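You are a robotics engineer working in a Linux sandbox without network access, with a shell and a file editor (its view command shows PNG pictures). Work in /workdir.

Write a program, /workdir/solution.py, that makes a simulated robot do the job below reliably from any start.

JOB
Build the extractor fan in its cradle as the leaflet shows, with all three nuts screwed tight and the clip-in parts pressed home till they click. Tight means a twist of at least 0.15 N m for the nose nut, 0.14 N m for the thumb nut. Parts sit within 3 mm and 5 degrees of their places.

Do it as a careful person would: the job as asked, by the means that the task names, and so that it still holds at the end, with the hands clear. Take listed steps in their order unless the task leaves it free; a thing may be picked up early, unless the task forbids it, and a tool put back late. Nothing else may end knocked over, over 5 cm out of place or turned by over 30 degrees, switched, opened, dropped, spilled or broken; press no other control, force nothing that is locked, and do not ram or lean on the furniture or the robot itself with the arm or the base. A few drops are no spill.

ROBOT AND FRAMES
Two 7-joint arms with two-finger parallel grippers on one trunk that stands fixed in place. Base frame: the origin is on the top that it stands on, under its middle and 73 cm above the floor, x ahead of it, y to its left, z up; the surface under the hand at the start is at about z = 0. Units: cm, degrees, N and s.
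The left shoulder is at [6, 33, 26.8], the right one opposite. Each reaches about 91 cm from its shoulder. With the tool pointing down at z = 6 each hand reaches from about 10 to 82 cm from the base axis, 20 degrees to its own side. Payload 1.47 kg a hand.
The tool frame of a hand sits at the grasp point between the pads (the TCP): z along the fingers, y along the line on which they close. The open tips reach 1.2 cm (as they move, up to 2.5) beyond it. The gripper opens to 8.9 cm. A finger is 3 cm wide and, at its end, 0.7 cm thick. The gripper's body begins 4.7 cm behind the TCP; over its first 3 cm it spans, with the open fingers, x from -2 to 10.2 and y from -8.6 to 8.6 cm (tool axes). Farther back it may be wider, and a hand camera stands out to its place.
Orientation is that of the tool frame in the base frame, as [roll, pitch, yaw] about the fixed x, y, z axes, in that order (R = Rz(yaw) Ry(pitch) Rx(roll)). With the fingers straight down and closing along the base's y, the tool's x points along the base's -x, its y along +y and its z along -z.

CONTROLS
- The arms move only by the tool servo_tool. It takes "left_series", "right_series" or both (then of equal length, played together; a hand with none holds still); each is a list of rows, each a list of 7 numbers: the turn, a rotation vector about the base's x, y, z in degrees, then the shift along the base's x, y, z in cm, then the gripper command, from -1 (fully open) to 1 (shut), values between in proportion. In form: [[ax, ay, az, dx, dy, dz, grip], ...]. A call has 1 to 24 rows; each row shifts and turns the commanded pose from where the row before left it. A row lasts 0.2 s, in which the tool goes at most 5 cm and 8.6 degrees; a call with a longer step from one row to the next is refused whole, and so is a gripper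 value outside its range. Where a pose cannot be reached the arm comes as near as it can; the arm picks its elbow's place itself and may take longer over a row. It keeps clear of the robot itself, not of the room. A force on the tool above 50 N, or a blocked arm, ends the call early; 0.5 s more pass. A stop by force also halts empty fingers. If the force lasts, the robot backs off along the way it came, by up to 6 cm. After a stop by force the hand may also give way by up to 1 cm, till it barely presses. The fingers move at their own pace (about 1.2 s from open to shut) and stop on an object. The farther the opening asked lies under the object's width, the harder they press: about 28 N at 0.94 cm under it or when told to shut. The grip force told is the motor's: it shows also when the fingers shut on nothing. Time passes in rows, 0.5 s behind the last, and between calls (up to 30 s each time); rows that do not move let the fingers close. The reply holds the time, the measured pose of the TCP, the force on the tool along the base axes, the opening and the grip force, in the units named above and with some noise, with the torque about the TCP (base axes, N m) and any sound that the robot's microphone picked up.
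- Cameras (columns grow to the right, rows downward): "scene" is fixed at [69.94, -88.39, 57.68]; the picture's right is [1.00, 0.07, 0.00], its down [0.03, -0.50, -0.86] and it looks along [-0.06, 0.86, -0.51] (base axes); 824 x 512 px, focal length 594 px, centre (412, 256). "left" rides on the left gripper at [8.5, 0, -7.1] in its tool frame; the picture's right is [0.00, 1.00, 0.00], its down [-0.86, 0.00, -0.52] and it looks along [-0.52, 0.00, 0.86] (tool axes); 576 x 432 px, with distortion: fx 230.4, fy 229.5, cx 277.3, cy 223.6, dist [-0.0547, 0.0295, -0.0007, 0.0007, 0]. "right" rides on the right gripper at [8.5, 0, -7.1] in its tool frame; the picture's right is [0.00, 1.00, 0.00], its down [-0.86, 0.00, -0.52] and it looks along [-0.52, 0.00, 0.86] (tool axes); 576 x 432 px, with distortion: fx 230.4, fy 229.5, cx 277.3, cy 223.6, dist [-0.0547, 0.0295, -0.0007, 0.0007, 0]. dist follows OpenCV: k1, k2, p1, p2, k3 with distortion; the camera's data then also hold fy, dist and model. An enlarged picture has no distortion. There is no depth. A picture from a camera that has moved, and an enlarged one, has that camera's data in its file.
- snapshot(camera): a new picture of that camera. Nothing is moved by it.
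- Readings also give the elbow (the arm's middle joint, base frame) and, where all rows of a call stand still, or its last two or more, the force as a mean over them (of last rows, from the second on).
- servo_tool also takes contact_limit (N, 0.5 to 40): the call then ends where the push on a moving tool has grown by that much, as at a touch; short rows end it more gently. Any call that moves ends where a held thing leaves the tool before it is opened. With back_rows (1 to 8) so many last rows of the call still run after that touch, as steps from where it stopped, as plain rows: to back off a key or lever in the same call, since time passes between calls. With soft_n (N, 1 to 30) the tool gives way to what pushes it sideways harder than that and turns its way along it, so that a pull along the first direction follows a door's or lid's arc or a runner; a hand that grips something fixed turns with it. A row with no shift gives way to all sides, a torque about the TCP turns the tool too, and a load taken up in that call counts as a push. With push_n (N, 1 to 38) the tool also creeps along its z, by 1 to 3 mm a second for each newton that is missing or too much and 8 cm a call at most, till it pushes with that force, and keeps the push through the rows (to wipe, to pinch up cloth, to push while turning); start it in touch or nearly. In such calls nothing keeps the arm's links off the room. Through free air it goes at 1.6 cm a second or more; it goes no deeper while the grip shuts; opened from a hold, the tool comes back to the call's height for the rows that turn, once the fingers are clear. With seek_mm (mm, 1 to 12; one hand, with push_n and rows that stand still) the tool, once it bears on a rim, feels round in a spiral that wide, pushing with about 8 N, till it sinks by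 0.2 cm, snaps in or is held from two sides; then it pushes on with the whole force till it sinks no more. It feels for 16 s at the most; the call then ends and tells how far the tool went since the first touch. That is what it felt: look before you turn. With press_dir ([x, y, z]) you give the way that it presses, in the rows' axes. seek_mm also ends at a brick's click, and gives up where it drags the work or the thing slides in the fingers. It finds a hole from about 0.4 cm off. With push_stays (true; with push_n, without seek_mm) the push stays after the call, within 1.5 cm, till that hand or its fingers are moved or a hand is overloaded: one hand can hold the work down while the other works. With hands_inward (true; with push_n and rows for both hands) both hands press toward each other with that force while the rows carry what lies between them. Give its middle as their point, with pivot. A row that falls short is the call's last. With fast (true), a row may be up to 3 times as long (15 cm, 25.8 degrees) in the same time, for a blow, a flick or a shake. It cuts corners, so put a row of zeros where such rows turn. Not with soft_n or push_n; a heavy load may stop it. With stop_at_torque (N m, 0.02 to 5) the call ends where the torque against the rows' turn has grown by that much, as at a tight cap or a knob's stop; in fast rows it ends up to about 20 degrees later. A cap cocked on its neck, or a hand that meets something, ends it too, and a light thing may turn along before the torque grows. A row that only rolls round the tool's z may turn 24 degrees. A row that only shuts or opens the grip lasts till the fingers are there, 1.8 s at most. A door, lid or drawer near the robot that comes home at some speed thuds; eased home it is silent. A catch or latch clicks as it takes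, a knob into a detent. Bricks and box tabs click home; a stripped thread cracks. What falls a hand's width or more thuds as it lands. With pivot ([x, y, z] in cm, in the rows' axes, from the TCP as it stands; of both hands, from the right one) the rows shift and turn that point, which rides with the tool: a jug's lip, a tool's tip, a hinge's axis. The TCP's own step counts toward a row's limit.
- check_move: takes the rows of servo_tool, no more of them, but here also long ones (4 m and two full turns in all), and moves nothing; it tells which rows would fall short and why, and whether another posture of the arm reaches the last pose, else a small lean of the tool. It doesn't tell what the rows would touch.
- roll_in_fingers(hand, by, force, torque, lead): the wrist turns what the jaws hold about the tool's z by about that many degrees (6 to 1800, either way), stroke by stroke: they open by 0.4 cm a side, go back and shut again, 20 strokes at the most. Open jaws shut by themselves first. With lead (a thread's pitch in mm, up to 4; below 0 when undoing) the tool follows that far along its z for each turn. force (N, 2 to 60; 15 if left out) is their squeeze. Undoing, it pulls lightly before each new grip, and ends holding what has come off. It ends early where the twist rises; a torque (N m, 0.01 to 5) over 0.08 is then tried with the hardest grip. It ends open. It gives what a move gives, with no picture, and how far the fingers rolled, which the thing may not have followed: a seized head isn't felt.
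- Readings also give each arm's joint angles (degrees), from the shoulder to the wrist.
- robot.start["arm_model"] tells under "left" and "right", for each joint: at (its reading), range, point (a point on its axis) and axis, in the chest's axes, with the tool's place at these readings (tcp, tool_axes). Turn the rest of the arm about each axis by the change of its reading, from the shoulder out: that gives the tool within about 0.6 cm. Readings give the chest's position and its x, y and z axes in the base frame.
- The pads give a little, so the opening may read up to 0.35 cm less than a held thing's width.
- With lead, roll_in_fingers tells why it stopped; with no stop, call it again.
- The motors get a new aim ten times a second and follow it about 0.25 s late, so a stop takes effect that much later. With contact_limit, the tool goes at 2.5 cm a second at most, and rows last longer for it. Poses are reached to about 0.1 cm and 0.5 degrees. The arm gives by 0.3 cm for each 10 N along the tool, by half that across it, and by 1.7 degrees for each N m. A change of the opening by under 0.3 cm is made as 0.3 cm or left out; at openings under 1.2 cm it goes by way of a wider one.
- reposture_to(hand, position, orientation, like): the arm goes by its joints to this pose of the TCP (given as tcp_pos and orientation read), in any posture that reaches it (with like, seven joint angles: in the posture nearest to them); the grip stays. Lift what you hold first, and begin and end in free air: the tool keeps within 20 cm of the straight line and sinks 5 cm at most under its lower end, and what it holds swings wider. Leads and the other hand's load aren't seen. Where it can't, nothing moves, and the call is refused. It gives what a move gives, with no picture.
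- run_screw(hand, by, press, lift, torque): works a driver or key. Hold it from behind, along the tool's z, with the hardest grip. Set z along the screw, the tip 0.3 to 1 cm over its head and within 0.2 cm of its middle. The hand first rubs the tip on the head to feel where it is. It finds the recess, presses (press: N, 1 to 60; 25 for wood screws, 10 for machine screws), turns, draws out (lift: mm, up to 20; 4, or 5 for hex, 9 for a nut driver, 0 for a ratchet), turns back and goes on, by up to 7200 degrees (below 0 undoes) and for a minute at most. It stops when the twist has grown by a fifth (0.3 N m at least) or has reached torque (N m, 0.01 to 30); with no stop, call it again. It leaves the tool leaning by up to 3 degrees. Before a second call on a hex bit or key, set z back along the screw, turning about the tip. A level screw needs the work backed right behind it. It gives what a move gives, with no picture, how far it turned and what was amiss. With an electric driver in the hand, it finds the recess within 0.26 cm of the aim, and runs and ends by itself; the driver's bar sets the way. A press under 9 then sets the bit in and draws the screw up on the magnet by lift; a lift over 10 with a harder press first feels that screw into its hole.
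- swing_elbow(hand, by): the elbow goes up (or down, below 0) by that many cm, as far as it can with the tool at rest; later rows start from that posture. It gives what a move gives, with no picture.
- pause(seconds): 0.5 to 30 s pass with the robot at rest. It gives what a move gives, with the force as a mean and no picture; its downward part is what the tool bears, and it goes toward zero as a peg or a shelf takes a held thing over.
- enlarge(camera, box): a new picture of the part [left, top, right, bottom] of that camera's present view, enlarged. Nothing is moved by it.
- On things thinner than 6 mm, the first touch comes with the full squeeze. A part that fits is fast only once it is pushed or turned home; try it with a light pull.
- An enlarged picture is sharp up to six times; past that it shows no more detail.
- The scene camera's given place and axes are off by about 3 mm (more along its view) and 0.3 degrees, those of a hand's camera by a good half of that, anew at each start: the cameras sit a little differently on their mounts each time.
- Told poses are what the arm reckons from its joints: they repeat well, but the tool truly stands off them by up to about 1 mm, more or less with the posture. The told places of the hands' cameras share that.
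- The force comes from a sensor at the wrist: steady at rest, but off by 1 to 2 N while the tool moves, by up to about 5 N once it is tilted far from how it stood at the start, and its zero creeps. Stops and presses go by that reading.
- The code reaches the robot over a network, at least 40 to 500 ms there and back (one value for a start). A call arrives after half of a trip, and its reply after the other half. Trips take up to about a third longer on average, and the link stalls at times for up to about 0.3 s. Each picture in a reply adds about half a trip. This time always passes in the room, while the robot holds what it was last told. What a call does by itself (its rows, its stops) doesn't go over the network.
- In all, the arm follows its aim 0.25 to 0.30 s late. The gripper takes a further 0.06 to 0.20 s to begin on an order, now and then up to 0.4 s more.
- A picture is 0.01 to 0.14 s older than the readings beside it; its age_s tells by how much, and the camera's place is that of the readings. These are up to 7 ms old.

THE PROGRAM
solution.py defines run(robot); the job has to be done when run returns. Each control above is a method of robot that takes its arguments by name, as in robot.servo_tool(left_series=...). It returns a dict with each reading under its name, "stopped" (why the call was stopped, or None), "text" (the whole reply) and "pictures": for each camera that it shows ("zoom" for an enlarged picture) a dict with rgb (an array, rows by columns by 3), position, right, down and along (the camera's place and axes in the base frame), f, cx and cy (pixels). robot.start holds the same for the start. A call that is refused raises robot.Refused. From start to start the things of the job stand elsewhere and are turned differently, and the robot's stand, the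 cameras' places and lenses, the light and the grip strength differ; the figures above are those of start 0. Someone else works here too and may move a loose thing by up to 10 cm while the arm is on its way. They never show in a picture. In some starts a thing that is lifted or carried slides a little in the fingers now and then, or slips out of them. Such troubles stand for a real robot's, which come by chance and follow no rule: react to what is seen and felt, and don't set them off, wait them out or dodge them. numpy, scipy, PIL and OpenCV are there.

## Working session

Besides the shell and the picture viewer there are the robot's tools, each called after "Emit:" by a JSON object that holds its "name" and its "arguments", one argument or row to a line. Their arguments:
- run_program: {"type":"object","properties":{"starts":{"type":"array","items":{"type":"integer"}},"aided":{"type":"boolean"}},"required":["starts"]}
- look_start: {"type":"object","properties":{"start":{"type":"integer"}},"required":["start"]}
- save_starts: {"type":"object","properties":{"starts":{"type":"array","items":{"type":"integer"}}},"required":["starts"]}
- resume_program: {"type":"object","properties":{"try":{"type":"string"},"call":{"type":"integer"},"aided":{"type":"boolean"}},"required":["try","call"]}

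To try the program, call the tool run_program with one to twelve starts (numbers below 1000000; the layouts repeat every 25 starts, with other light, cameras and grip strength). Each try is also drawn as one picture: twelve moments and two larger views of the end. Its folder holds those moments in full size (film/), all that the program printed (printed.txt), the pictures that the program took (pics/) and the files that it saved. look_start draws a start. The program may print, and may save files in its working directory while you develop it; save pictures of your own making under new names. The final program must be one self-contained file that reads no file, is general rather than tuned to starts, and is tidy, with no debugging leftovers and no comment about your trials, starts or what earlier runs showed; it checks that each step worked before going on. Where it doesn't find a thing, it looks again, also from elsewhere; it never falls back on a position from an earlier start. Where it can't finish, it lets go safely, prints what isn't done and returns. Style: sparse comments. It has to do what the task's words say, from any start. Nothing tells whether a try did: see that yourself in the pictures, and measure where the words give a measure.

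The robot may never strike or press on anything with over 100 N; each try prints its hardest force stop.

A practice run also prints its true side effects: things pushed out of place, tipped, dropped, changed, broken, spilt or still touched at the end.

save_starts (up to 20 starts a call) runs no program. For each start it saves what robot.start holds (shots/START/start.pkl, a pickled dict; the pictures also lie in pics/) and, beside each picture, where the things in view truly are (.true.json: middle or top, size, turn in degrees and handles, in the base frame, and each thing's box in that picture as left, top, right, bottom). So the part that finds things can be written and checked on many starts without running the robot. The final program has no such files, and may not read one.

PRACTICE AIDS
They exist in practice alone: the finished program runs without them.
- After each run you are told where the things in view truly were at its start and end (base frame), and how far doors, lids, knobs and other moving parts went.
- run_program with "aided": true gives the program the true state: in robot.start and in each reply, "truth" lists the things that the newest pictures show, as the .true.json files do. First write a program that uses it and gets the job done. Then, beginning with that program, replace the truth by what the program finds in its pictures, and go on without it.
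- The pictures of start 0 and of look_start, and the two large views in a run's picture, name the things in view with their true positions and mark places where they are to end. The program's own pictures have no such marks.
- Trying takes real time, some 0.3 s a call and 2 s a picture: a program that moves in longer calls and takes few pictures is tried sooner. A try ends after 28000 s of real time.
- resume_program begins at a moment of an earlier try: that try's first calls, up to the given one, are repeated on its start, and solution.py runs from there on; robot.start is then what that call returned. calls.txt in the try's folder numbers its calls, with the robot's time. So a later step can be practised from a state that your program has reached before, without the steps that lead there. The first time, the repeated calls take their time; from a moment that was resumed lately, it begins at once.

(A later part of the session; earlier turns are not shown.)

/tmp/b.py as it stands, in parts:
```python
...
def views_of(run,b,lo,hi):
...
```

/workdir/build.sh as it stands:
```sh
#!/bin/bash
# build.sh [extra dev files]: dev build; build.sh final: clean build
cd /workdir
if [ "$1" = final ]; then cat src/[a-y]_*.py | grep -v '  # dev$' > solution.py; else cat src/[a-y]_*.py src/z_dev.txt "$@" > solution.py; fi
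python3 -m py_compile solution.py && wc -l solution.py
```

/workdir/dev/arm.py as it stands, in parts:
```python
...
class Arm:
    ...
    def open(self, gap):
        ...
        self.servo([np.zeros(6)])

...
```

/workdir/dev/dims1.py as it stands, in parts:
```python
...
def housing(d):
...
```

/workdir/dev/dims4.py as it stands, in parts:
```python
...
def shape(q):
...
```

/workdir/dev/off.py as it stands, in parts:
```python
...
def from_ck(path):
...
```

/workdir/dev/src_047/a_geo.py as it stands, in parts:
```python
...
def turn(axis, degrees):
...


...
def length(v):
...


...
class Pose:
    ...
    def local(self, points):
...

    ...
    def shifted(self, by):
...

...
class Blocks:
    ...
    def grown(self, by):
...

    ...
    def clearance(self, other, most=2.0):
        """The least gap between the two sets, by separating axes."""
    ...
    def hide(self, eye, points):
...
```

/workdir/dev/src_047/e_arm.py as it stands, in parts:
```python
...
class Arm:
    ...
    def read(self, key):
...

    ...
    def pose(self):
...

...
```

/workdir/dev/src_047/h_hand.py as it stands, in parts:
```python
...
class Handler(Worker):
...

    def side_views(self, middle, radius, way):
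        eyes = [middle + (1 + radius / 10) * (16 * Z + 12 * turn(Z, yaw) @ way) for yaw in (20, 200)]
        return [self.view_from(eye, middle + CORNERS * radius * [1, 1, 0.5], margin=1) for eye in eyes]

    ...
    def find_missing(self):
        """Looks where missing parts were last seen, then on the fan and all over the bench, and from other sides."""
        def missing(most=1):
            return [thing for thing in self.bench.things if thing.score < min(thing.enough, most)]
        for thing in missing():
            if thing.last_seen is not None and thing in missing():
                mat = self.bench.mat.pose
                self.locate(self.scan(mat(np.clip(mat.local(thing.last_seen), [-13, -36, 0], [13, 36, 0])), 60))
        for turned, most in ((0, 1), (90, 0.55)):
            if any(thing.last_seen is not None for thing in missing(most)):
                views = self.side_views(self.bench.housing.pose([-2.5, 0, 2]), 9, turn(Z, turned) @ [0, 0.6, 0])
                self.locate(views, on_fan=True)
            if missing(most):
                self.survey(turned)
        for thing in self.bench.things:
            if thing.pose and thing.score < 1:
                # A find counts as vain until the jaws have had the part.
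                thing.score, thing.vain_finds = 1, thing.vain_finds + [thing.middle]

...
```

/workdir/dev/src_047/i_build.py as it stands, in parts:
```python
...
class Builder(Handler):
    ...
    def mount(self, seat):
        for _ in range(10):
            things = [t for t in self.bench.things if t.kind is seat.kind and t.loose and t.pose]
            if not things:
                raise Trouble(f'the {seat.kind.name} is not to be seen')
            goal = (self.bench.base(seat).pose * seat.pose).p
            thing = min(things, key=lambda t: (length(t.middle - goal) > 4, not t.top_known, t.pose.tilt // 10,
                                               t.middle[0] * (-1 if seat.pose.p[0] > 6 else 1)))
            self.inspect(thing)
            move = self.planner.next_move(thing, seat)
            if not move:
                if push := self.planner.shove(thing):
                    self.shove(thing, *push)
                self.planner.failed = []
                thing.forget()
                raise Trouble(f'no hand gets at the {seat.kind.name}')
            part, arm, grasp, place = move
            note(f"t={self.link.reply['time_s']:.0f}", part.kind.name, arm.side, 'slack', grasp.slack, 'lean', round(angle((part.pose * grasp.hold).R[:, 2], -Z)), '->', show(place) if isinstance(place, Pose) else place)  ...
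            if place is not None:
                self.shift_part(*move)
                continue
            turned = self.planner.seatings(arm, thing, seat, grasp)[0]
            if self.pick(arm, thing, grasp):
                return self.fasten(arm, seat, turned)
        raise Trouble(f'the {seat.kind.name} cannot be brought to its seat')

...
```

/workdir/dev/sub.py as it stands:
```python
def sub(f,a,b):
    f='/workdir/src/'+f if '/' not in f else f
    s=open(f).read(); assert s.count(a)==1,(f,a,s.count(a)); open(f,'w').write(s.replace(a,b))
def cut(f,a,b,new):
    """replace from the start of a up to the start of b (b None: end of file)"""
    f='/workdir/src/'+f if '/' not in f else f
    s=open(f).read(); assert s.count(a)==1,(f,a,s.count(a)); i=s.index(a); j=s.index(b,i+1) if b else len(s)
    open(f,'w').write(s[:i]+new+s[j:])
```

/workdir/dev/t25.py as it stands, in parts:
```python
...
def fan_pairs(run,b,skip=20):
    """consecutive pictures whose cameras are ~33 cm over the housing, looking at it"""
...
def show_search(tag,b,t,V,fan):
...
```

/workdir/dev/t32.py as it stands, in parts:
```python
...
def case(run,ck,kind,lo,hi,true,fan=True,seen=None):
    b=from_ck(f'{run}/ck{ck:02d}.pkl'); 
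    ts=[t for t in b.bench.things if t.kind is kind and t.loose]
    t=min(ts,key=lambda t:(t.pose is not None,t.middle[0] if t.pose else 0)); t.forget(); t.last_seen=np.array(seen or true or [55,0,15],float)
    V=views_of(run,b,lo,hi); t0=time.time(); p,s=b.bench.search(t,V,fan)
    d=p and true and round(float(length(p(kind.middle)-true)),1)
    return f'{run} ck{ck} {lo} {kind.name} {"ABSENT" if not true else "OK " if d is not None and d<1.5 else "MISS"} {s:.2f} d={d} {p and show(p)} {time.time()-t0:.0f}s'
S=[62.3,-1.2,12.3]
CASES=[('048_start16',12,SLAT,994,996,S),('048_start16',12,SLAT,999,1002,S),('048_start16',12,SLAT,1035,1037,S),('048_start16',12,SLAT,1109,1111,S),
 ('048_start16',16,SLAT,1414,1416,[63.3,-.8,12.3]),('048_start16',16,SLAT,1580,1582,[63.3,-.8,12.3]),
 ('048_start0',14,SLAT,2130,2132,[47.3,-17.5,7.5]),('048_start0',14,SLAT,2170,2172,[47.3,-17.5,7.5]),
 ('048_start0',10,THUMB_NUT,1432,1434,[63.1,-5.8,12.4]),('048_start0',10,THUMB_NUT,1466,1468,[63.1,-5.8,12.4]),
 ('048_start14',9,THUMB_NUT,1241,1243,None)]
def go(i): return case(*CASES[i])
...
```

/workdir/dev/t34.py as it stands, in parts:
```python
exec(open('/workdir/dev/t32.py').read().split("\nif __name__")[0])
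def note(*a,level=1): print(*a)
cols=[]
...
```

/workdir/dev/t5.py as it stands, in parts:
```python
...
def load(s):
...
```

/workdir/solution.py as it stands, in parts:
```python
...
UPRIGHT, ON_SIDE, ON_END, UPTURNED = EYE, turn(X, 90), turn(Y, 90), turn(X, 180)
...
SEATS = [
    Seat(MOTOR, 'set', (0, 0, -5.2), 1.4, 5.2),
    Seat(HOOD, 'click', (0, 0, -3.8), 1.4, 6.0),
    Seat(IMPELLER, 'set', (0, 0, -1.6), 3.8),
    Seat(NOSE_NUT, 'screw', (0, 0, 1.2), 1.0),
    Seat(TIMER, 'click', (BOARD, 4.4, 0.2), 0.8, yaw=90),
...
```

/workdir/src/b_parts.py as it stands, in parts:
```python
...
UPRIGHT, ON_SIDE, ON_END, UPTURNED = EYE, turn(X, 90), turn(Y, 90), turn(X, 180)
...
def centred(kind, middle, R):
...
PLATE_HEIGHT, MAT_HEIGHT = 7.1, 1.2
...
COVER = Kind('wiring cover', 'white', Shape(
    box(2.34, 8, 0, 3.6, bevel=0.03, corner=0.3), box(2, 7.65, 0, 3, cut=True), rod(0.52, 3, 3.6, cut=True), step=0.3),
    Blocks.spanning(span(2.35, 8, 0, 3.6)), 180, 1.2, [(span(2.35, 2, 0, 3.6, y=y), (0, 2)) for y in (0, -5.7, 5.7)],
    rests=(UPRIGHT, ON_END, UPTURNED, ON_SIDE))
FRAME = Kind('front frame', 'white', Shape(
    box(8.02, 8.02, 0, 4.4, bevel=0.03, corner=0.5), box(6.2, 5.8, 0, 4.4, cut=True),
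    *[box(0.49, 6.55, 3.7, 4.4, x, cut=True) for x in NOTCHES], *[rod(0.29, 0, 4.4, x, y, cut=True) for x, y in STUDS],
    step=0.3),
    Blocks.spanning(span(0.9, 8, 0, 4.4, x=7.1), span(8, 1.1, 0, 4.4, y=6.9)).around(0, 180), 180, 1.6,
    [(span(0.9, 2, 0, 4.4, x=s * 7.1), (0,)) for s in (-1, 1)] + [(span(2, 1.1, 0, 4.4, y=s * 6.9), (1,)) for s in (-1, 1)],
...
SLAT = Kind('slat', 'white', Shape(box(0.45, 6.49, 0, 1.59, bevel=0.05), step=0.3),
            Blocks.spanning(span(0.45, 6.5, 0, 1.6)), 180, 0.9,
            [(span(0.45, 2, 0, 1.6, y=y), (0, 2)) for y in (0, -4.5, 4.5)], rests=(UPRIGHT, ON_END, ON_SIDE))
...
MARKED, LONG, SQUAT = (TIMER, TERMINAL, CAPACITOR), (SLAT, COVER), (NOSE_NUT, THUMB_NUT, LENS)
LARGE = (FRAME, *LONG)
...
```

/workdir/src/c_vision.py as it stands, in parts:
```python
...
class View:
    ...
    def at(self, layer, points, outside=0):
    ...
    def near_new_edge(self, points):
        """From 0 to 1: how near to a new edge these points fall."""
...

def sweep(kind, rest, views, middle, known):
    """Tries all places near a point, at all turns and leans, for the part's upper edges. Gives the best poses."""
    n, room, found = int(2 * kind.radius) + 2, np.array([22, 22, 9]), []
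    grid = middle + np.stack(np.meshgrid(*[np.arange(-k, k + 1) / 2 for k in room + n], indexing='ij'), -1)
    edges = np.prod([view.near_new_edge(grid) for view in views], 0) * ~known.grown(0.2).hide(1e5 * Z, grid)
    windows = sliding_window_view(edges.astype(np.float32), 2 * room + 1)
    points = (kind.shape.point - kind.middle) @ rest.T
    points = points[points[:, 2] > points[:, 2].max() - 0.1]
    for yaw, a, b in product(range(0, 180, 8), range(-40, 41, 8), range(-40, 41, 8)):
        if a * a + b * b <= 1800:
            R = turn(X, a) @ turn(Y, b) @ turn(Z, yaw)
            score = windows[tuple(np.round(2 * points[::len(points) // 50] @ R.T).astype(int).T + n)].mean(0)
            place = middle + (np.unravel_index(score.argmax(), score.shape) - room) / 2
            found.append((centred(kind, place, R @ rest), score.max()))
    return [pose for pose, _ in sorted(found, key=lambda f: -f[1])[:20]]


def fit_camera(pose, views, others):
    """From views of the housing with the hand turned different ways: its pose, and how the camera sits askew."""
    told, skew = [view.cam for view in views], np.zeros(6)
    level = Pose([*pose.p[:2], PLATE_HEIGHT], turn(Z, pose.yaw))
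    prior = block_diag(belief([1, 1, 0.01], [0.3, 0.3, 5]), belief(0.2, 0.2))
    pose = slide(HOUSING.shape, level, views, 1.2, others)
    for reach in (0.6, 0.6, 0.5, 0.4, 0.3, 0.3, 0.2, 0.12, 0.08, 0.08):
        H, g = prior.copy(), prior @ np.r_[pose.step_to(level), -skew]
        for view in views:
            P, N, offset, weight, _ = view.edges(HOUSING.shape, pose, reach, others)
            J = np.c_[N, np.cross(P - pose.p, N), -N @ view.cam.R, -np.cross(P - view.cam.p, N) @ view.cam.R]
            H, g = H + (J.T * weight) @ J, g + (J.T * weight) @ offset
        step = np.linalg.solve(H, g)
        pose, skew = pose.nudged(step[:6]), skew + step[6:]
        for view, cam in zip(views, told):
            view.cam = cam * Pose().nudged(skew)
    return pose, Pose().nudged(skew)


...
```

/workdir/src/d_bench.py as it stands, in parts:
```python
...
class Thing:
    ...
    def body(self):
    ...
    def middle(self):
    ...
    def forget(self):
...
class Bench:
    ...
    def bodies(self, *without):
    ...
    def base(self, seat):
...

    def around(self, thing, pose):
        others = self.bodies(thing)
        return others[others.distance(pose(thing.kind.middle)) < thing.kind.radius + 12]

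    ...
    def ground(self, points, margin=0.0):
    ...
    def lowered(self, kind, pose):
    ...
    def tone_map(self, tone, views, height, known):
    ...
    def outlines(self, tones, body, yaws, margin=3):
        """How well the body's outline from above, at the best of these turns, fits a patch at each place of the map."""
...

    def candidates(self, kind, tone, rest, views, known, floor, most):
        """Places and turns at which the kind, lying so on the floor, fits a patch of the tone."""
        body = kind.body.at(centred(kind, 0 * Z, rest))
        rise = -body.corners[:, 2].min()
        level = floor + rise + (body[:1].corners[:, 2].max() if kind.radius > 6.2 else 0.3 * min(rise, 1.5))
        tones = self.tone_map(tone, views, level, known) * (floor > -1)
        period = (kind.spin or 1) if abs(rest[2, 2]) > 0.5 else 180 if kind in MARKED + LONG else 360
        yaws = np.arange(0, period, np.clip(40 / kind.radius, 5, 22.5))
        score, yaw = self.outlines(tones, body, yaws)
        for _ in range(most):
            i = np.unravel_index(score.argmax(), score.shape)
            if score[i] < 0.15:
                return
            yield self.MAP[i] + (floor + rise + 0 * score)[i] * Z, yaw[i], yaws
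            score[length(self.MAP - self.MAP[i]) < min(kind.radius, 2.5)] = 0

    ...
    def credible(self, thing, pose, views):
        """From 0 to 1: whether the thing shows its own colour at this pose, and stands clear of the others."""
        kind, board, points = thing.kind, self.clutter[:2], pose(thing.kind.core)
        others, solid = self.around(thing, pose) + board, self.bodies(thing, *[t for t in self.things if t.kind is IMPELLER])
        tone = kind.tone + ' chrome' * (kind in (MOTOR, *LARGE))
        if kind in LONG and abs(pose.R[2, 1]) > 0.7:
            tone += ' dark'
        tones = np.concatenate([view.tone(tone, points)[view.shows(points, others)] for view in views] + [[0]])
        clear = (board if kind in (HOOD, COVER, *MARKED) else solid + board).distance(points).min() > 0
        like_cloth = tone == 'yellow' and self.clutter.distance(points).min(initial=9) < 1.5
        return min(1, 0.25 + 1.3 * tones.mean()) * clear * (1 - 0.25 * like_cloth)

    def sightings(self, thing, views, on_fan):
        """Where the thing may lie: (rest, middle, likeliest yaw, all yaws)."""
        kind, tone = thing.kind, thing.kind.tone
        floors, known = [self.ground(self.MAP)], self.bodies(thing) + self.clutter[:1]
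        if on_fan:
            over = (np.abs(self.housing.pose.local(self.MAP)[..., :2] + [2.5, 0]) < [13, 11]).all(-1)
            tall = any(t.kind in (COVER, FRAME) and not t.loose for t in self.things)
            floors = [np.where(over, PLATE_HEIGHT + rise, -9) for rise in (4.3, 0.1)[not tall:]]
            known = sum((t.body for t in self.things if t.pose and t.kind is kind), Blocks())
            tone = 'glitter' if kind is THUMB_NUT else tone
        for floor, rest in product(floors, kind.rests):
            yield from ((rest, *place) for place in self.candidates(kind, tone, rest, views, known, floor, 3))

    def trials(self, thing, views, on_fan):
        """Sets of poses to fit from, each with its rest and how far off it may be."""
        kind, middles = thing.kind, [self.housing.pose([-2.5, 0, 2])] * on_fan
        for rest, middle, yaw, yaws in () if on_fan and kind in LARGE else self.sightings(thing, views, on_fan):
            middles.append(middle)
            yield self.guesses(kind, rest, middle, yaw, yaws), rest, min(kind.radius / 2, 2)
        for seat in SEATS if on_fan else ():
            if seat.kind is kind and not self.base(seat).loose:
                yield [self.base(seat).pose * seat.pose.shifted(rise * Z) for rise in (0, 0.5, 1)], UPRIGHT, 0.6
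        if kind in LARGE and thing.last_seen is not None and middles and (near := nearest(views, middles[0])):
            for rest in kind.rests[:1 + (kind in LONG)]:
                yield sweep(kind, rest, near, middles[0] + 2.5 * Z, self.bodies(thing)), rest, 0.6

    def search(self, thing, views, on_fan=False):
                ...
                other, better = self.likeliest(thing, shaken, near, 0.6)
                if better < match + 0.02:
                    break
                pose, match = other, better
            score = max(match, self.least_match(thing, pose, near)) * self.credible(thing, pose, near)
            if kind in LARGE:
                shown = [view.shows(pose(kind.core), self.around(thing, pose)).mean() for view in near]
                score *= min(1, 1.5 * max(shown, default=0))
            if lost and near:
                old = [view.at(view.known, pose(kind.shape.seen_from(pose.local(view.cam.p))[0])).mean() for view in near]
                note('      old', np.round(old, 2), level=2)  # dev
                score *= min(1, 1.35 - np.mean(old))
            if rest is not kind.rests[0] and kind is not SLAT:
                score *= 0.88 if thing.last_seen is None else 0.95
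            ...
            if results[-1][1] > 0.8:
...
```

View /tmp/m.png

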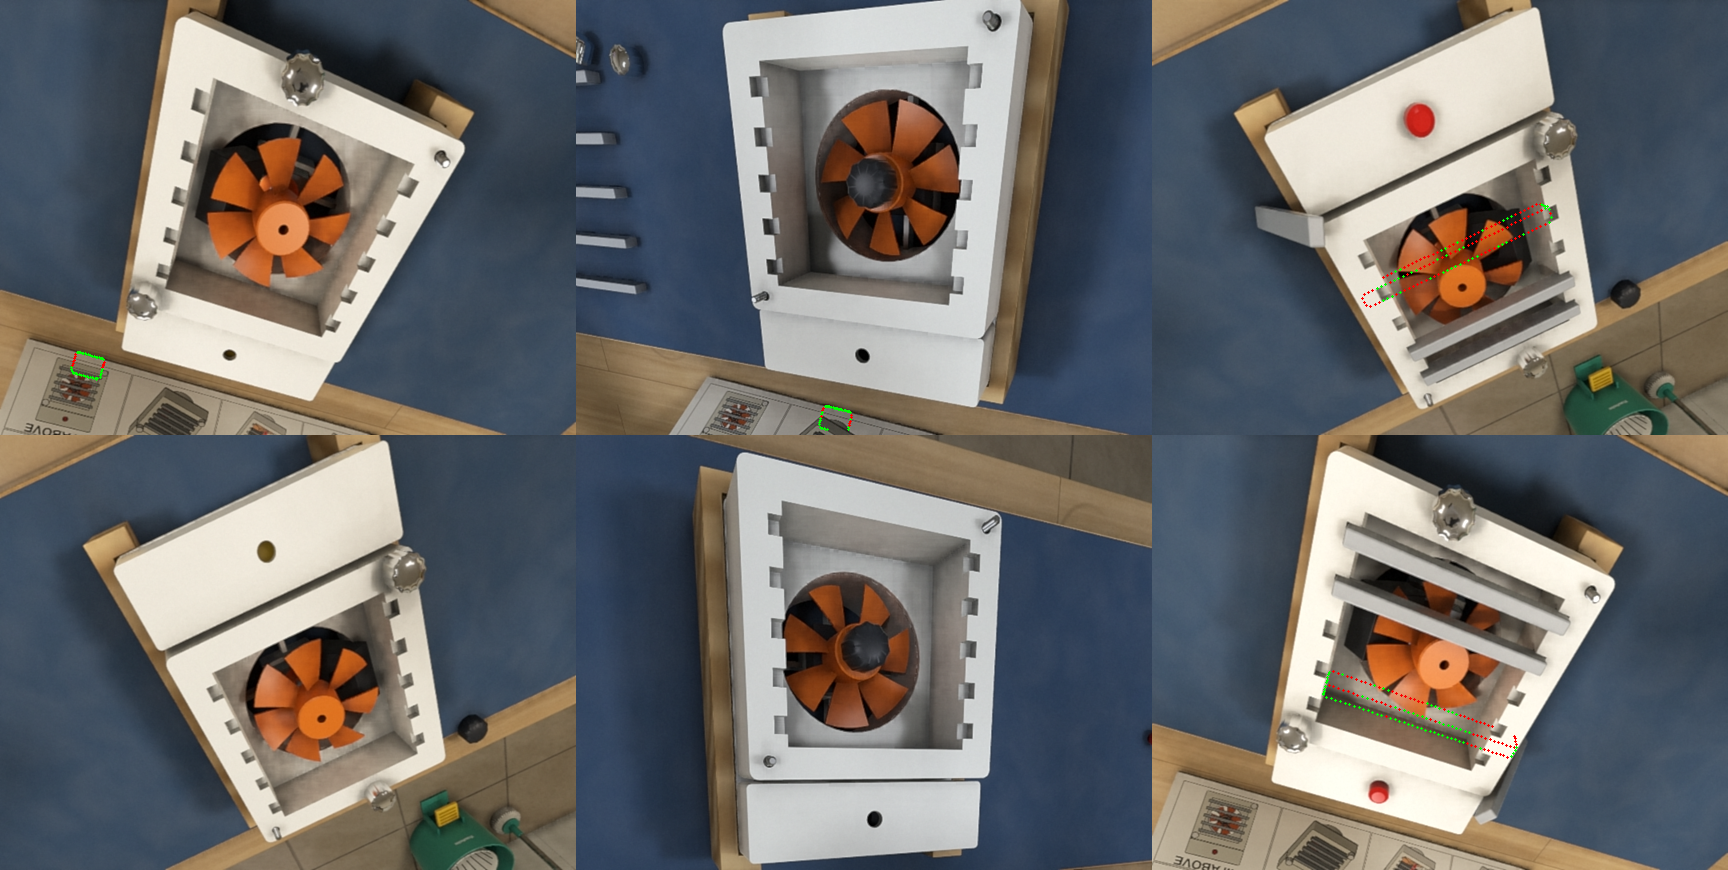

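```bash
cd /workdir && awk '/^== step 14/{p=1} /^== step 15/{p=0} p' runs/048_start0/log.txt | tail -22 | cut -c1-130; awk '/^== step 15/{p=1} p' runs/048_start0/log.txt | grep -E "^(found|t=|TROU|DROP)" | cut -c1-130; python3 - <<'EOF'
import glob,json
for f in sorted(glob.glob('runs/048_start0/pics/*_zoom.json'),key=lambda f:int(f.split('/')[-1].split('_')[0])):
    d=json.load(open(f)); n=int(f.split('/')[-1].split('_')[0])
    if 2085<=n<=2215: print(n,[round(v) for v in d['position']],end='; ')
EOF
```

```text
  base 0.84 [0.15 0.06 0.02] [-0.02  0.03 -0.  ]
  lowered 0.11 of 0.7 [ 0.06 -0.05] [-0.9  0.   1.2] [-0.21 -0.06  0.  ]
   pushed 12 [55.51 -7.56 14.29] [-1.   0.   6.6] [-0.21 -0.11  0.  ]
   pushed 12 [55.49 -7.56 14.27] [-0.6 -0.1  9.7] [-0.2  -0.08  0.  ]
   pushed 12 [55.49 -7.56 14.26] [-0.9 -0.1 11. ] [-0.1  -0.07  0.  ]
   wiggled [55.44 -7.54 14.25] [ 0.  -0.5 10.6] [-0.05  0.09 -0.01]
   pushed 26 [55.44 -7.54 14.24] [-0.3 -0.4 16.8] [-0.01  0.13  0.  ]
   pushed 26 [55.42 -7.55 14.22] [ 0.  -0.6 21.3] [-0.02  0.1   0.  ]
    ['heard: snap']
   pushed 26 [55.41 -7.52 14.14] [ 0.7 -1.2 24.2] [0.1  0.13 0.  ]
  relaxed [55.44 -7.53 14.13] [ 2.  -1.  -1.9]
    ['heard: pop']
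  verify 0.94 [0.   0.02 0.04] [0.7 0.1 0.2] TRUE [55.3, -7.5, 11.7] yaw -90.0 tilt 0
  pressing [ 0.08 -0.03  0.18]
   pushed 46 [55.41 -7.52 14.96] [1.1 0.2 6.4] [-0.18  0.03 -0.01]
   pushed 46 [55.41 -7.5  14.94] [-0.1  0.2 11.3] [-0.07  0.09  0.  ]
   pushed 46 [55.41 -7.5  14.92] [ 0.5  0.3 16.8] [-0.08  0.08  0.  ]
    ['heard: snap']
   pushed 46 [55.4  -7.49 14.88] [-0.9  0.5 21.8] [0.11 0.13 0.02]
  relaxed [55.37 -7.44 14.88] [0.1 0.9 0.9]
    ['heard: pop']
GAVE UP slat the slat has not clicked
t=4624 slat right slack 0.6 lean 55 -> [ 48.96 -37.12   7.68] [ 90.   -0.  -60.1]
t=4657 slat right slack 0.6 lean 35 -> [ 52.27 -40.52   1.19] [  0.    0.  -29.7]
DROP slat at 0.59 [ 47.9 -32.5   9.7]
TROUBLE the right arm was stopped on its way
found slat  0.95 [ 50.13 -29.61   1.18] [ -0.   -0.  140.5]
t=4692 slat right slack 0.6 lean 0 -> None
TROUBLE the slat has not clicked
t=4777 slat right slack 0.6 lean 35 -> [ 60.27 -27.33   7.68] [ 90.   -0.  179.5]
t=4805 slat right slack 0.6 lean 55 -> [ 60.28 -26.53   1.19] [  0.    0.  179.9]
t=4844 slat right slack 0.6 lean 0 -> None
t=4884 slat left slack 0.6 lean 35 -> [49.12 30.41  7.68] [ 90.   -0.  -95.4]
t=4916 slat right slack 0.6 lean 35 -> [48.32 30.48  1.19] [  0.    0.  114.3]
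t=4952 slat left slack 0.6 lean 0 -> None
2096 [55, 1, 28]; 2112 [56, 10, 21]; 2126 [50, -9, 36]; 2128 [47, -31, 36]; 2130 [48, 5, 40]; 2132 [58, -20, 39]; 2135 [46, 22, 40]; 2138 [61, -20, 40]; 2140 [50, -35, 36]; 2142 [30, -43, 36]; 2144 [74, -35, 36]; 2146 [53, -43, 36]; 2148 [74, -4, 36]; 2150 [53, -12, 36]; 2152 [51, -4, 36]; 2154 [30, -11, 36]; 2157 [50, 28, 36]; 2159 [30, 20, 36]; 2161 [73, 28, 36]; 2163 [53, 20, 36]; 2166 [24, 5, 31]; 2168 [40, -37, 31]; 2170 [40, -12, 40]; 2172 [66, -3, 39]; 2175 [52, 13, 45]; 2178 [67, -29, 45]; 2182 [62, 36, 19]; 2191 [55, -16, 23]; 2192 [55, -16, 23]; 2207 [55, -16, 28]; 
```

```bash
cd /workdir && python3 - <<'EOF'
exec(open('/workdir/dev/sub.py').read())
sub('/workdir/dev/t32.py',"S=[62.3,-1.2,12.3]","S=[60.8,-1.8,12.3]")
sub('/workdir/dev/t32.py',"1414,1416,[63.3,-.8,12.3]","1414,1416,[61.9,-1.2,12.3]")
sub('/workdir/dev/t32.py',"1580,1582,[63.3,-.8,12.3]","1580,1582,[61.9,-1.2,12.3]")
sub('/workdir/dev/t32.py',"1241,1243,None)]","1241,1243,None),\n ('048_start0',14,SLAT,2126,2128,[47.3,-17.5,7.5],False),('048_start0',14,SLAT,2140,2163,[47.3,-17.5,7.5],False)]")
EOF
python3 dev/t34.py 11 12 | cut -c1-120 | grep -v "old \[" 
```

```text
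('048_start0', 14, <__main__.Kind object at 0x7f5d9805faf0>, 2126, 2128, [47.3, -17.5, 7.5], False)
    slat 0.6 0.0 [ 46.49 -14.83   7.83] [87.4  1.1 62.2]
    slat 0.26 0.13 [ 47.39 -22.06   7.4 ] [66.2 -1.1  5.7]
    slat 0.24 0.1 [ 39.94 -33.21   7.67] [89.7 25.1  6.3]
    slat 0.4 0.11 [40.23 -8.03  4.14] [-19.5 -59.4  20.3]
    slat 0.7 0.0 [49.15 -8.03 11.51] [-92.2  34.5 -90.9]
('048_start0', 14, <__main__.Kind object at 0x7f5d9805faf0>, 2140, 2163, [47.3, -17.5, 7.5], False)
    slat 0.32 0.32 [51.56 30.15  1.14] [  6.   -6.9 177.5]
    slat 0.64 0.0 [ 31.18 -10.06  -0.1 ] [  0.  -11.1  -1.3]
    slat 0.29 0.29 [51.58 30.14  1.12] [  6.2  -4.9 177.8]
    slat 0.92 0.92 [52.48 30.15  1.6 ] [-87.2  90.   87.5]
```

View /tmp/m.png

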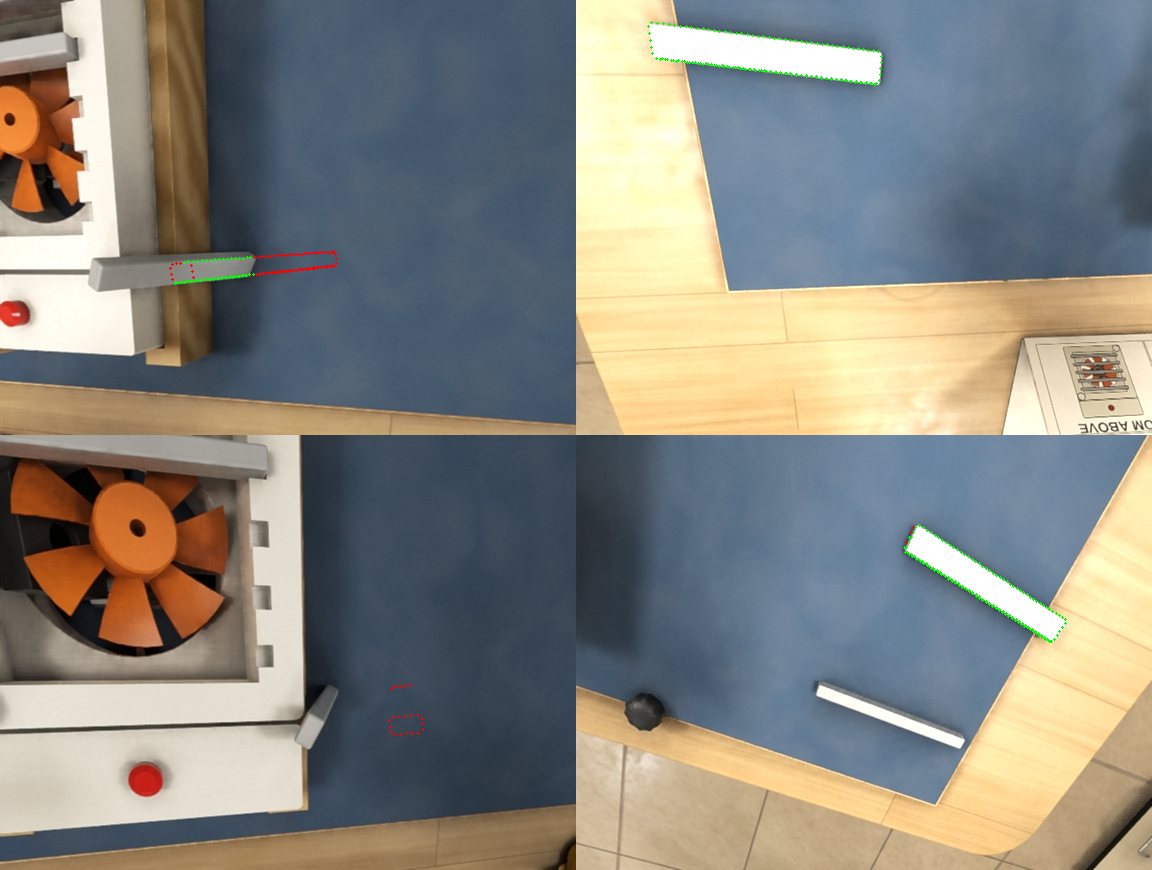

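```bash
cd /workdir && python3 - <<'EOF'
exec(open('/workdir/dev/sub.py').read())
cut('c_vision.py','def sweep(kind, rest, views, middle, known):','def fit_camera(','''def sweep(kind, rest, views, middle, known):
    """Tries all places near a point, at all turns and leans, for the part's edges. Gives the best poses."""
    n, room, found = int(2 * kind.radius) + 2, np.array([28, 28, 12]), []
    grid = middle + np.stack(np.meshgrid(*[np.arange(-k, k + 1) / 2 for k in room + n], indexing='ij'), -1)
    edges = np.prod([view.near_new_edge(grid) for view in views], 0) * ~known.grown(0.2).hide(1e5 * Z, grid)
    windows = sliding_window_view(edges.astype(np.float32), 2 * room + 1)
    points = (kind.shape.point - kind.middle) @ rest.T
    standing = np.ptp(points[:, 2]) > kind.radius
    points = points if standing else points[points[:, 2] > points[:, 2].max() - 0.1]
    for yaw, a, b in product(range(0, 180, 45 if standing else 8), range(-40, 41, 8), range(-40, 41, 8)):
        if a * a + b * b <= 1800:
            R = turn(X, a) @ turn(Y, b) @ turn(Z, yaw)
            score = windows[tuple(np.round(2 * points[::len(points) // 50] @ R.T).astype(int).T + n)].mean(0)
            place = middle + (np.unravel_index(score.argmax(), score.shape) - room) / 2
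            found.append((centred(kind, place, R @ rest), score.max()))
    return [pose for pose, _ in sorted(found, key=lambda f: -f[1])[:20]]


''')
sub('d_bench.py',"for rest in kind.rests[:1 + (kind in LONG)]:","for rest in kind.rests[:{FRAME: 1, COVER: 2}.get(kind)]:")
sub('d_bench.py',"middles[0] + 2.5 * Z","middles[0] + 2 * Z")
sub('d_bench.py',"over = (np.abs(self.housing.pose.local(self.MAP)[..., :2] + [2.5, 0]) < [13, 11]).all(-1)","over = (np.abs(self.housing.pose.local(self.MAP)[..., :2] + [2.5, 0]) < [12, 9.5]).all(-1)")
sub('d_bench.py',"""        tones = self.tone_map(tone, views, level, known) * (floor > -1)
""","""        tones = self.tone_map(tone, views, level, known)
""")
sub('d_bench.py',"""        score, yaw = self.outlines(tones, body, yaws)
        for _ in range(most):""","""        score, yaw = self.outlines(tones, body, yaws)
        score *= where
        for _ in range(most):""")
sub('d_bench.py',"def candidates(self, kind, tone, rest, views, known, floor, most):","def candidates(self, kind, tone, rest, views, known, floor, most, where=True):")
sub('d_bench.py',"floors = [np.where(over, PLATE_HEIGHT + rise, -9) for rise in (4.3, 0.1)[not tall:]]","floors = [PLATE_HEIGHT + rise for rise in (4.3, 0.1)[not tall:]]")
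sub('d_bench.py',"floors, known = [self.ground(self.MAP)], self.bodies(thing) + self.clutter[:1]","floors, over, known = [self.ground(self.MAP)], True, self.bodies(thing) + self.clutter[:1]")
sub('d_bench.py',"views, known, floor, 3))","views, known, floor, 3, over))")
sub('d_bench.py',"""            if lost and near:
""","""            if on_fan and kind not in LARGE:
                afloat = kind.body.at(pose.shifted(-0.6 * Z)).clearance(self.bodies(thing) + self.mat.body) > 0
                score *= 0.5 if afloat or len(near) < 2 else 1
            if lost and near:
""")
sub('h_hand.py',"def side_views(self, middle, radius, way):","def side_views(self, middle, radius, way, margin=1):")
sub('h_hand.py',"radius * [1, 1, 0.5], margin=1) for eye in eyes]","radius * [1, 1, 0.5], margin) for eye in eyes]")
sub('h_hand.py',"turn(Z, turned) @ [0, 0.6, 0])","turn(Z, turned) @ [0, 0.6, 0], 4)")
sub('/workdir/dev/t32.py',"t=min(ts,key=lambda t:(t.pose is not None,t.middle[0] if t.pose else 0));","t=min(ts,key=lambda t:(t.pose is not None,-t.middle[0]*(1 if run=='048_start0' else -1) if t.pose else 0));")
EOF
./build.sh; python3 dev/t32.py
```

```text
2070 solution.py
048_start16 ck12 994 slat OK  0.67 d=0.9 [60.5  -1.93 12.35] [ 5.2  0.3 29.5] 30s
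048_start16 ck12 999 slat OK  0.82 d=0.1 [60.85 -1.74 11.41] [ 0.2 -1.4 27.5] 15s
048_start16 ck12 1035 slat OK  0.75 d=0.4 [60.6  -1.88 11.5 ] [-0.2 42.  27. ] 30s
048_start16 ck12 1109 slat OK  0.70 d=0.1 [60.71 -1.89 11.57] [-0.1  3.7 27.3] 31s
048_start16 ck16 1414 slat OK  0.86 d=0.1 [61.83 -1.17 11.59] [-0.1 -0.5 21.4] 15s
048_start16 ck16 1580 slat OK  0.91 d=0.1 [61.93 -1.22 11.43] [-0.1 -1.3 18. ] 13s
048_start0 ck14 2130 slat OK  0.65 d=0.5 [ 46.72 -16.47   7.28] [76.1 11.2 40.1] 28s
048_start0 ck14 2170 slat MISS 0.35 d=11.4 [52.45 -8.39 11.29] [  0.1   7.2 179.6] 28s
048_start0 ck10 1432 thumb nut OK  0.71 d=0.4 [63.5  -5.85 11.36] [-5.3 -2.6  1.3] 10s
048_start0 ck10 1466 thumb nut OK  0.75 d=0.1 [62.96 -5.87 11.53] [-2.6  5.8 -0. ] 11s
048_start14 ck9 1241 thumb nut ABSENT 0.36 d=None [ 39.28 -10.77  12.78] [121.4  11.6  93.8] 8s
048_start0 ck14 2126 slat MISS 0.77 d=2.9 [ 46.73 -17.6    4.61] [84.9  4.7 63.4] 28s
048_start0 ck14 2140 slat MISS 0.94 d=47.7 [62.3  27.45  1.17] [ 0.  -0.   0.1] 1s
```

```bash
cd /workdir && python3 - <<'EOF'
exec(open('/workdir/dev/sub.py').read())
sub('d_bench.py',"""                yield sweep(kind, rest, near, middles[0] + 2 * Z, self.bodies(thing)), rest, 0.6
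""","""                poses = sweep(kind, rest, near, middles[0] + 2 * Z, self.bodies(thing))
                if rest is ON_SIDE:
                    poses += [p.shifted(p.R[:, 1] / p.R[2, 1] * (self.lowered(kind, p).p - p.p)[2]) for p in poses]
                yield poses, rest, 0.6
""")
sub('d_bench.py',"""        like_cloth =""","""        clear &= (points[:, 2] > self.ground(points, -0.4) - 0.3).all()
        like_cloth =""")
sub('i_build.py',"""            goal = (self.bench.base(seat).pose * seat.pose).p
            thing = min(things, key=lambda t: (length(t.middle - goal) > 4, not t.top_known, t.pose.tilt // 10,
""","""            thing = min(things, key=lambda t: (t.middle[2] < PLATE_HEIGHT, not t.top_known, t.pose.tilt // 10,
""")
EOF
./build.sh; python3 dev/t32.py slat | tail -4; python3 dev/t25.py
```

```text
2073 solution.py
048_start0 ck14 2130 slat OK  0.65 d=0.5 [ 46.72 -16.47   7.28] [76.1 11.2 40.1] 27s
048_start0 ck14 2170 slat MISS 0.35 d=11.4 [52.45 -8.39 11.29] [  0.1   7.2 179.6] 28s
048_start0 ck14 2126 slat OK  0.87 d=0.1 [ 46.63 -17.14   7.37] [77.6 16.9 61.1] 29s
048_start0 ck14 2140 slat MISS 0.94 d=47.7 [62.3  27.45  1.17] [ 0.  -0.   0.1] 1s
on fan front frame 2 0.88 [55.98 -9.75 10.08] [ -2.8 -20.   -0.9] [55.2 -9.6 12.1] 12s
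on fan front frame 2 0.93 [55.86 -9.87 10.21] [  2.9  19.8 178.8] [55.1 -9.7 12.3] 11s
on fan front frame 2 0.87 [55.99 -9.74 10.07] [ -2.7 -20.   -0.9] [55.2 -9.6 12.1] 11s
absent front frame 2 0.03 [ 56.2  -24.41   1.01] [ -2.6   3.3 -93.2] [ 56.3 -24.5   3.2] 19s
absent front frame 12 0.16 [63.53 -5.15 10.21] [-178.1   64.9 -177.9] [65.5 -5.1  9.3] 17s
absent front frame 16 0.0 [ 54.67 -14.71   9.01] [  89.1  -22.4 -109.7] [ 52.6 -14.    9. ] 17s
cradle front frame 2 0.96 [ 49.86 -25.16   4.32] [ -0.1 -22.6 104.7] [ 50.1 -26.    6.4] 17s
cradle front frame 11 0.73 [ 49.85 -25.18   4.27] [ -0.2 -22.7 104.6] [ 50.1 -26.    6.3] 20s
absent fan front frame 2 0.29 [ 48.61 -20.39   5.53] [40.6  0.6 12.9] [ 49.  -21.8   7.2] 10s
043_start38 1
seated [55.2 -7.5  9.3] front frame 2 0.62 [55.39 -7.74  7.67] [-1.3  0.4 -0. ] [55.4 -7.7  9.9] 12s
seated [44.6 -7.5  8.9] wiring cover 2 0.6 [41.8  -6.6   6.73] [ -0.8 -24.6   0.8] [41.  -6.6  8.4] 20s
seated [55.2 -7.5 11.6] slat 2 0.76 [55.29 -7.35 11.87] [-0.5 -1.2  0.3] [55.3 -7.3 12.7] 30s
seated [60.2 -7.6 11.6] slat 2 0.59 [60.08 -7.44 12.09] [  1.4   0.7 179.6] [60.1 -7.4 12.9] 30s
seated [57.7 -7.5 11.6] slat 2 0.81 [57.73 -8.17 11.92] [  1.4   1.6 179.8] [57.7 -8.1 12.7] 1s
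seated [52.7 -7.5 11.6] slat 2 0.83 [52.85 -7.68 11.69] [   0.5    0.4 -180. ] [52.8 -7.7 12.5] 2s
absent slat 2 0.35 [50.67 -7.49 12.59] [-105.4   46.  -101.1] [51.5 -7.5 12.4] 29s
044_start61 2
seated [55.2 -7.5  9.2] front frame 2 0.73 [55.23 -7.61  7.17] [-0.6  0.2  0.1] [55.2 -7.6  9.4] 12s
seated [44.6 -7.6  8.9] wiring cover 2 0.63 [45.05 -7.68  7.93] [ 0.2 -1.   0.2] [45.  -7.7  9.7] 21s
absent slat 2 0.65 [55.74 -3.5   7.79] [ 0.3 14.9 90.1] [55.7 -3.3  8.6] 29s
044_start60 1
absent front frame 2 0.32 [ 45.54 -20.19   9.71] [-12.2 -26.4  79.6] [ 44.9 -21.1  11.6] 11s
absent wiring cover 2 0.43 [ 39.39 -12.61   7.56] [-0.4  1.1  0.1] [ 39.4 -12.6   9.4] 19s
absent slat 2 0.61 [ 39.16 -17.18  17.05] [-12.1 -15.7 178.9] [ 39.4 -17.3  17.8] 25s
```

```bash
cd /workdir && python3 - <<'EOF'
exec(open('/workdir/dev/sub.py').read())
sub('d_bench.py',"""        for seat in SEATS if on_fan else ():
            if seat.kind is kind and not self.base(seat).loose:
                yield [self.base(seat).pose * seat.pose.shifted(rise * Z) for rise in (0, 0.5, 1)], UPRIGHT, 0.6
""","""        for place in self.seats(kind) * on_fan:
            yield [place.shifted(rise * Z) for rise in (0, 0.5, 1)], UPRIGHT, 0.6
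""")
sub('d_bench.py',"""    def around(self, thing, pose):""","""    def seats(self, kind):
        return [self.base(seat).pose * seat.pose for seat in SEATS if seat.kind is kind and not self.base(seat).loose]

    def around(self, thing, pose):""")
sub('d_bench.py',"            if lost and near:\n","            if lost and near and all(length(pose.p - place.p) > 1.4 for place in self.seats(kind)):\n")
EOF
cat > dev/t35.py <<'EOF'
exec(open('/workdir/dev/t25.py').read().split("\nif __name__")[0])
for run,ck in (('043_start38',16),('044_start61',10)):
        b=from_ck(f'{run}/ck{ck:02d}.pkl'); P=fan_pairs(run,b); print(run,P)
        V=views_of(run,b,*P[0])
        for t in b.bench.things:
            if t.kind in LARGE and not t.loose:
                old=t.pose; t.forget(); show_search(f'seated {np.round(t.last_seen,1)}',b,t,V,True); t.pose=old
EOF
cat dev/src_047/[a-y]_*.py src/z_dev.txt > solution.py; python3 dev/t35.py > /tmp/old.txt & sleep 5; ./build.sh; python3 dev/t35.py; wait; cat /tmp/old.txt
```

```text
2075 solution.py
043_start38 [(1294, 1296)]
seated [55.2 -7.5  9.3] front frame 2 0.66 [55.39 -7.74  7.67] [-1.3  0.4 -0. ] [55.4 -7.7  9.9] 12s
seated [44.6 -7.5  8.9] wiring cover 2 0.87 [44.66 -7.42  7.31] [-0.9  2.2  0.5] [44.7 -7.4  9.1] 1s
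seated [55.2 -7.5 11.6] slat 2 0.79 [55.3  -7.69 11.84] [   0.9    1.2 -179.8] [55.3 -7.7 12.6] 28s
seated [60.2 -7.6 11.6] slat 2 0.71 [60.08 -7.44 12.09] [  1.4   0.7 179.6] [60.1 -7.4 12.9] 28s
seated [57.7 -7.5 11.6] slat 2 0.81 [57.73 -8.17 11.92] [  1.4   1.6 179.8] [57.7 -8.1 12.7] 1s
seated [52.7 -7.5 11.6] slat 2 0.83 [52.85 -7.68 11.69] [   0.5    0.4 -180. ] [52.8 -7.7 12.5] 2s
044_start61 [(857, 859), (902, 904)]
seated [55.2 -7.5  9.2] front frame 2 0.73 [55.23 -7.61  7.17] [-0.6  0.2  0.1] [55.2 -7.6  9.4] 12s
seated [44.6 -7.6  8.9] wiring cover 2 0.77 [45.05 -7.68  7.93] [ 0.2 -1.   0.2] [45.  -7.7  9.7] 20s
043_start38 [(1294, 1296)]
seated [55.2 -7.5  9.3] front frame 2 0.66 [55.39 -7.74  7.67] [-1.3  0.4 -0. ] [55.4 -7.7  9.9] 9s
seated [44.6 -7.5  8.9] wiring cover 2 0.87 [44.66 -7.42  7.31] [-0.9  2.2  0.5] [44.7 -7.4  9.1] 1s
seated [55.2 -7.5 11.6] slat 2 0.79 [55.3  -7.69 11.84] [   0.9    1.2 -179.8] [55.3 -7.7 12.6] 14s
seated [60.2 -7.6 11.6] slat 2 0.71 [60.08 -7.44 12.09] [  1.4   0.7 179.6] [60.1 -7.4 12.9] 14s
seated [57.7 -7.5 11.6] slat 2 0.81 [57.73 -8.17 11.92] [  1.4   1.6 179.8] [57.7 -8.1 12.7] 1s
seated [52.7 -7.5 11.6] slat 2 0.83 [52.85 -7.68 11.69] [   0.5    0.4 -180. ] [52.8 -7.7 12.5] 2s
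044_start61 [(857, 859), (902, 904)]
seated [55.2 -7.5  9.2] front frame 2 0.73 [55.23 -7.61  7.17] [-0.6  0.2  0.1] [55.2 -7.6  9.4] 9s
seated [44.6 -7.6  8.9] wiring cover 2 0.77 [45.05 -7.68  7.93] [ 0.2 -1.   0.2] [45.  -7.7  9.7] 12s
```

```bash
cd /workdir && python3 - <<'EOF'
import glob,json
for f in sorted(glob.glob('runs/048_start14/pics/*_zoom.json'),key=lambda f:int(f.split('/')[-1].split('_')[0])):
    d=json.load(open(f)); n=int(f.split('/')[-1].split('_')[0])
    if 835<=n<=945: print(n,[round(v) for v in d['position']],end='; ')
exec(open('/workdir/dev/sub.py').read())
sub('/workdir/dev/t32.py',"[47.3,-17.5,7.5],False)]","[47.3,-17.5,7.5],False),\n *[('048_start14',8,FRAME,lo,hi,[48.9,-19.2,8.5],fan) for lo,hi,fan in ((857,860,False),(862,864,True),(866,891,False),(893,895,True))]]")
EOF
python3 dev/t32.py frame
```

```text
835 [45, 1, 25]; 842 [55, -40, 20]; 853 [54, -7, 36]; 855 [51, -28, 36]; 857 [40, 8, 46]; 860 [59, -45, 46]; 862 [48, 6, 40]; 864 [58, -20, 40]; 867 [50, -34, 36]; 869 [30, -42, 36]; 871 [73, -34, 36]; 873 [53, -43, 36]; 875 [73, -3, 36]; 877 [53, -11, 36]; 879 [50, -3, 36]; 881 [30, -11, 36]; 884 [50, 27, 36]; 886 [30, 20, 36]; 888 [73, 27, 36]; 890 [53, 19, 36]; 893 [40, -12, 39]; 895 [66, -3, 39]; 898 [46, 19, 47]; 901 [65, -34, 47]; 903 [36, -28, 36]; 905 [44, -48, 36]; 907 [59, -28, 36]; 909 [67, -48, 36]; 911 [59, 3, 36]; 913 [68, -17, 36]; 915 [36, 3, 36]; 917 [44, -17, 36]; 920 [36, 33, 36]; 922 [44, 13, 36]; 924 [59, 33, 36]; 926 [67, 13, 36]; 929 [39, 7, 46]; 933 [59, -46, 46]; 935 [54, -7, 36]; 937 [51, -28, 36]; 939 [39, 8, 46]; 942 [59, -45, 46]; 944 [48, 5, 39]; 048_start14 ck8 857 front frame MISS 0.26 d=2.8 [ 49.76 -23.8   10.07] [178.5  64.8 -86.2] 18s
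048_start14 ck8 862 front frame MISS 0.27 d=5.9 [ 48.35 -13.63  11.07] [41.1 -2.9  6.6] 12s
048_start14 ck8 866 front frame OK  0.26 d=0.8 [ 48.63 -17.02   6.71] [  7.1 -40.8  89.8] 21s
048_start14 ck8 893 front frame MISS 0.31 d=12.9 [55.26 -8.07  6.8 ] [-0.2  2.  -0. ] 11s
```

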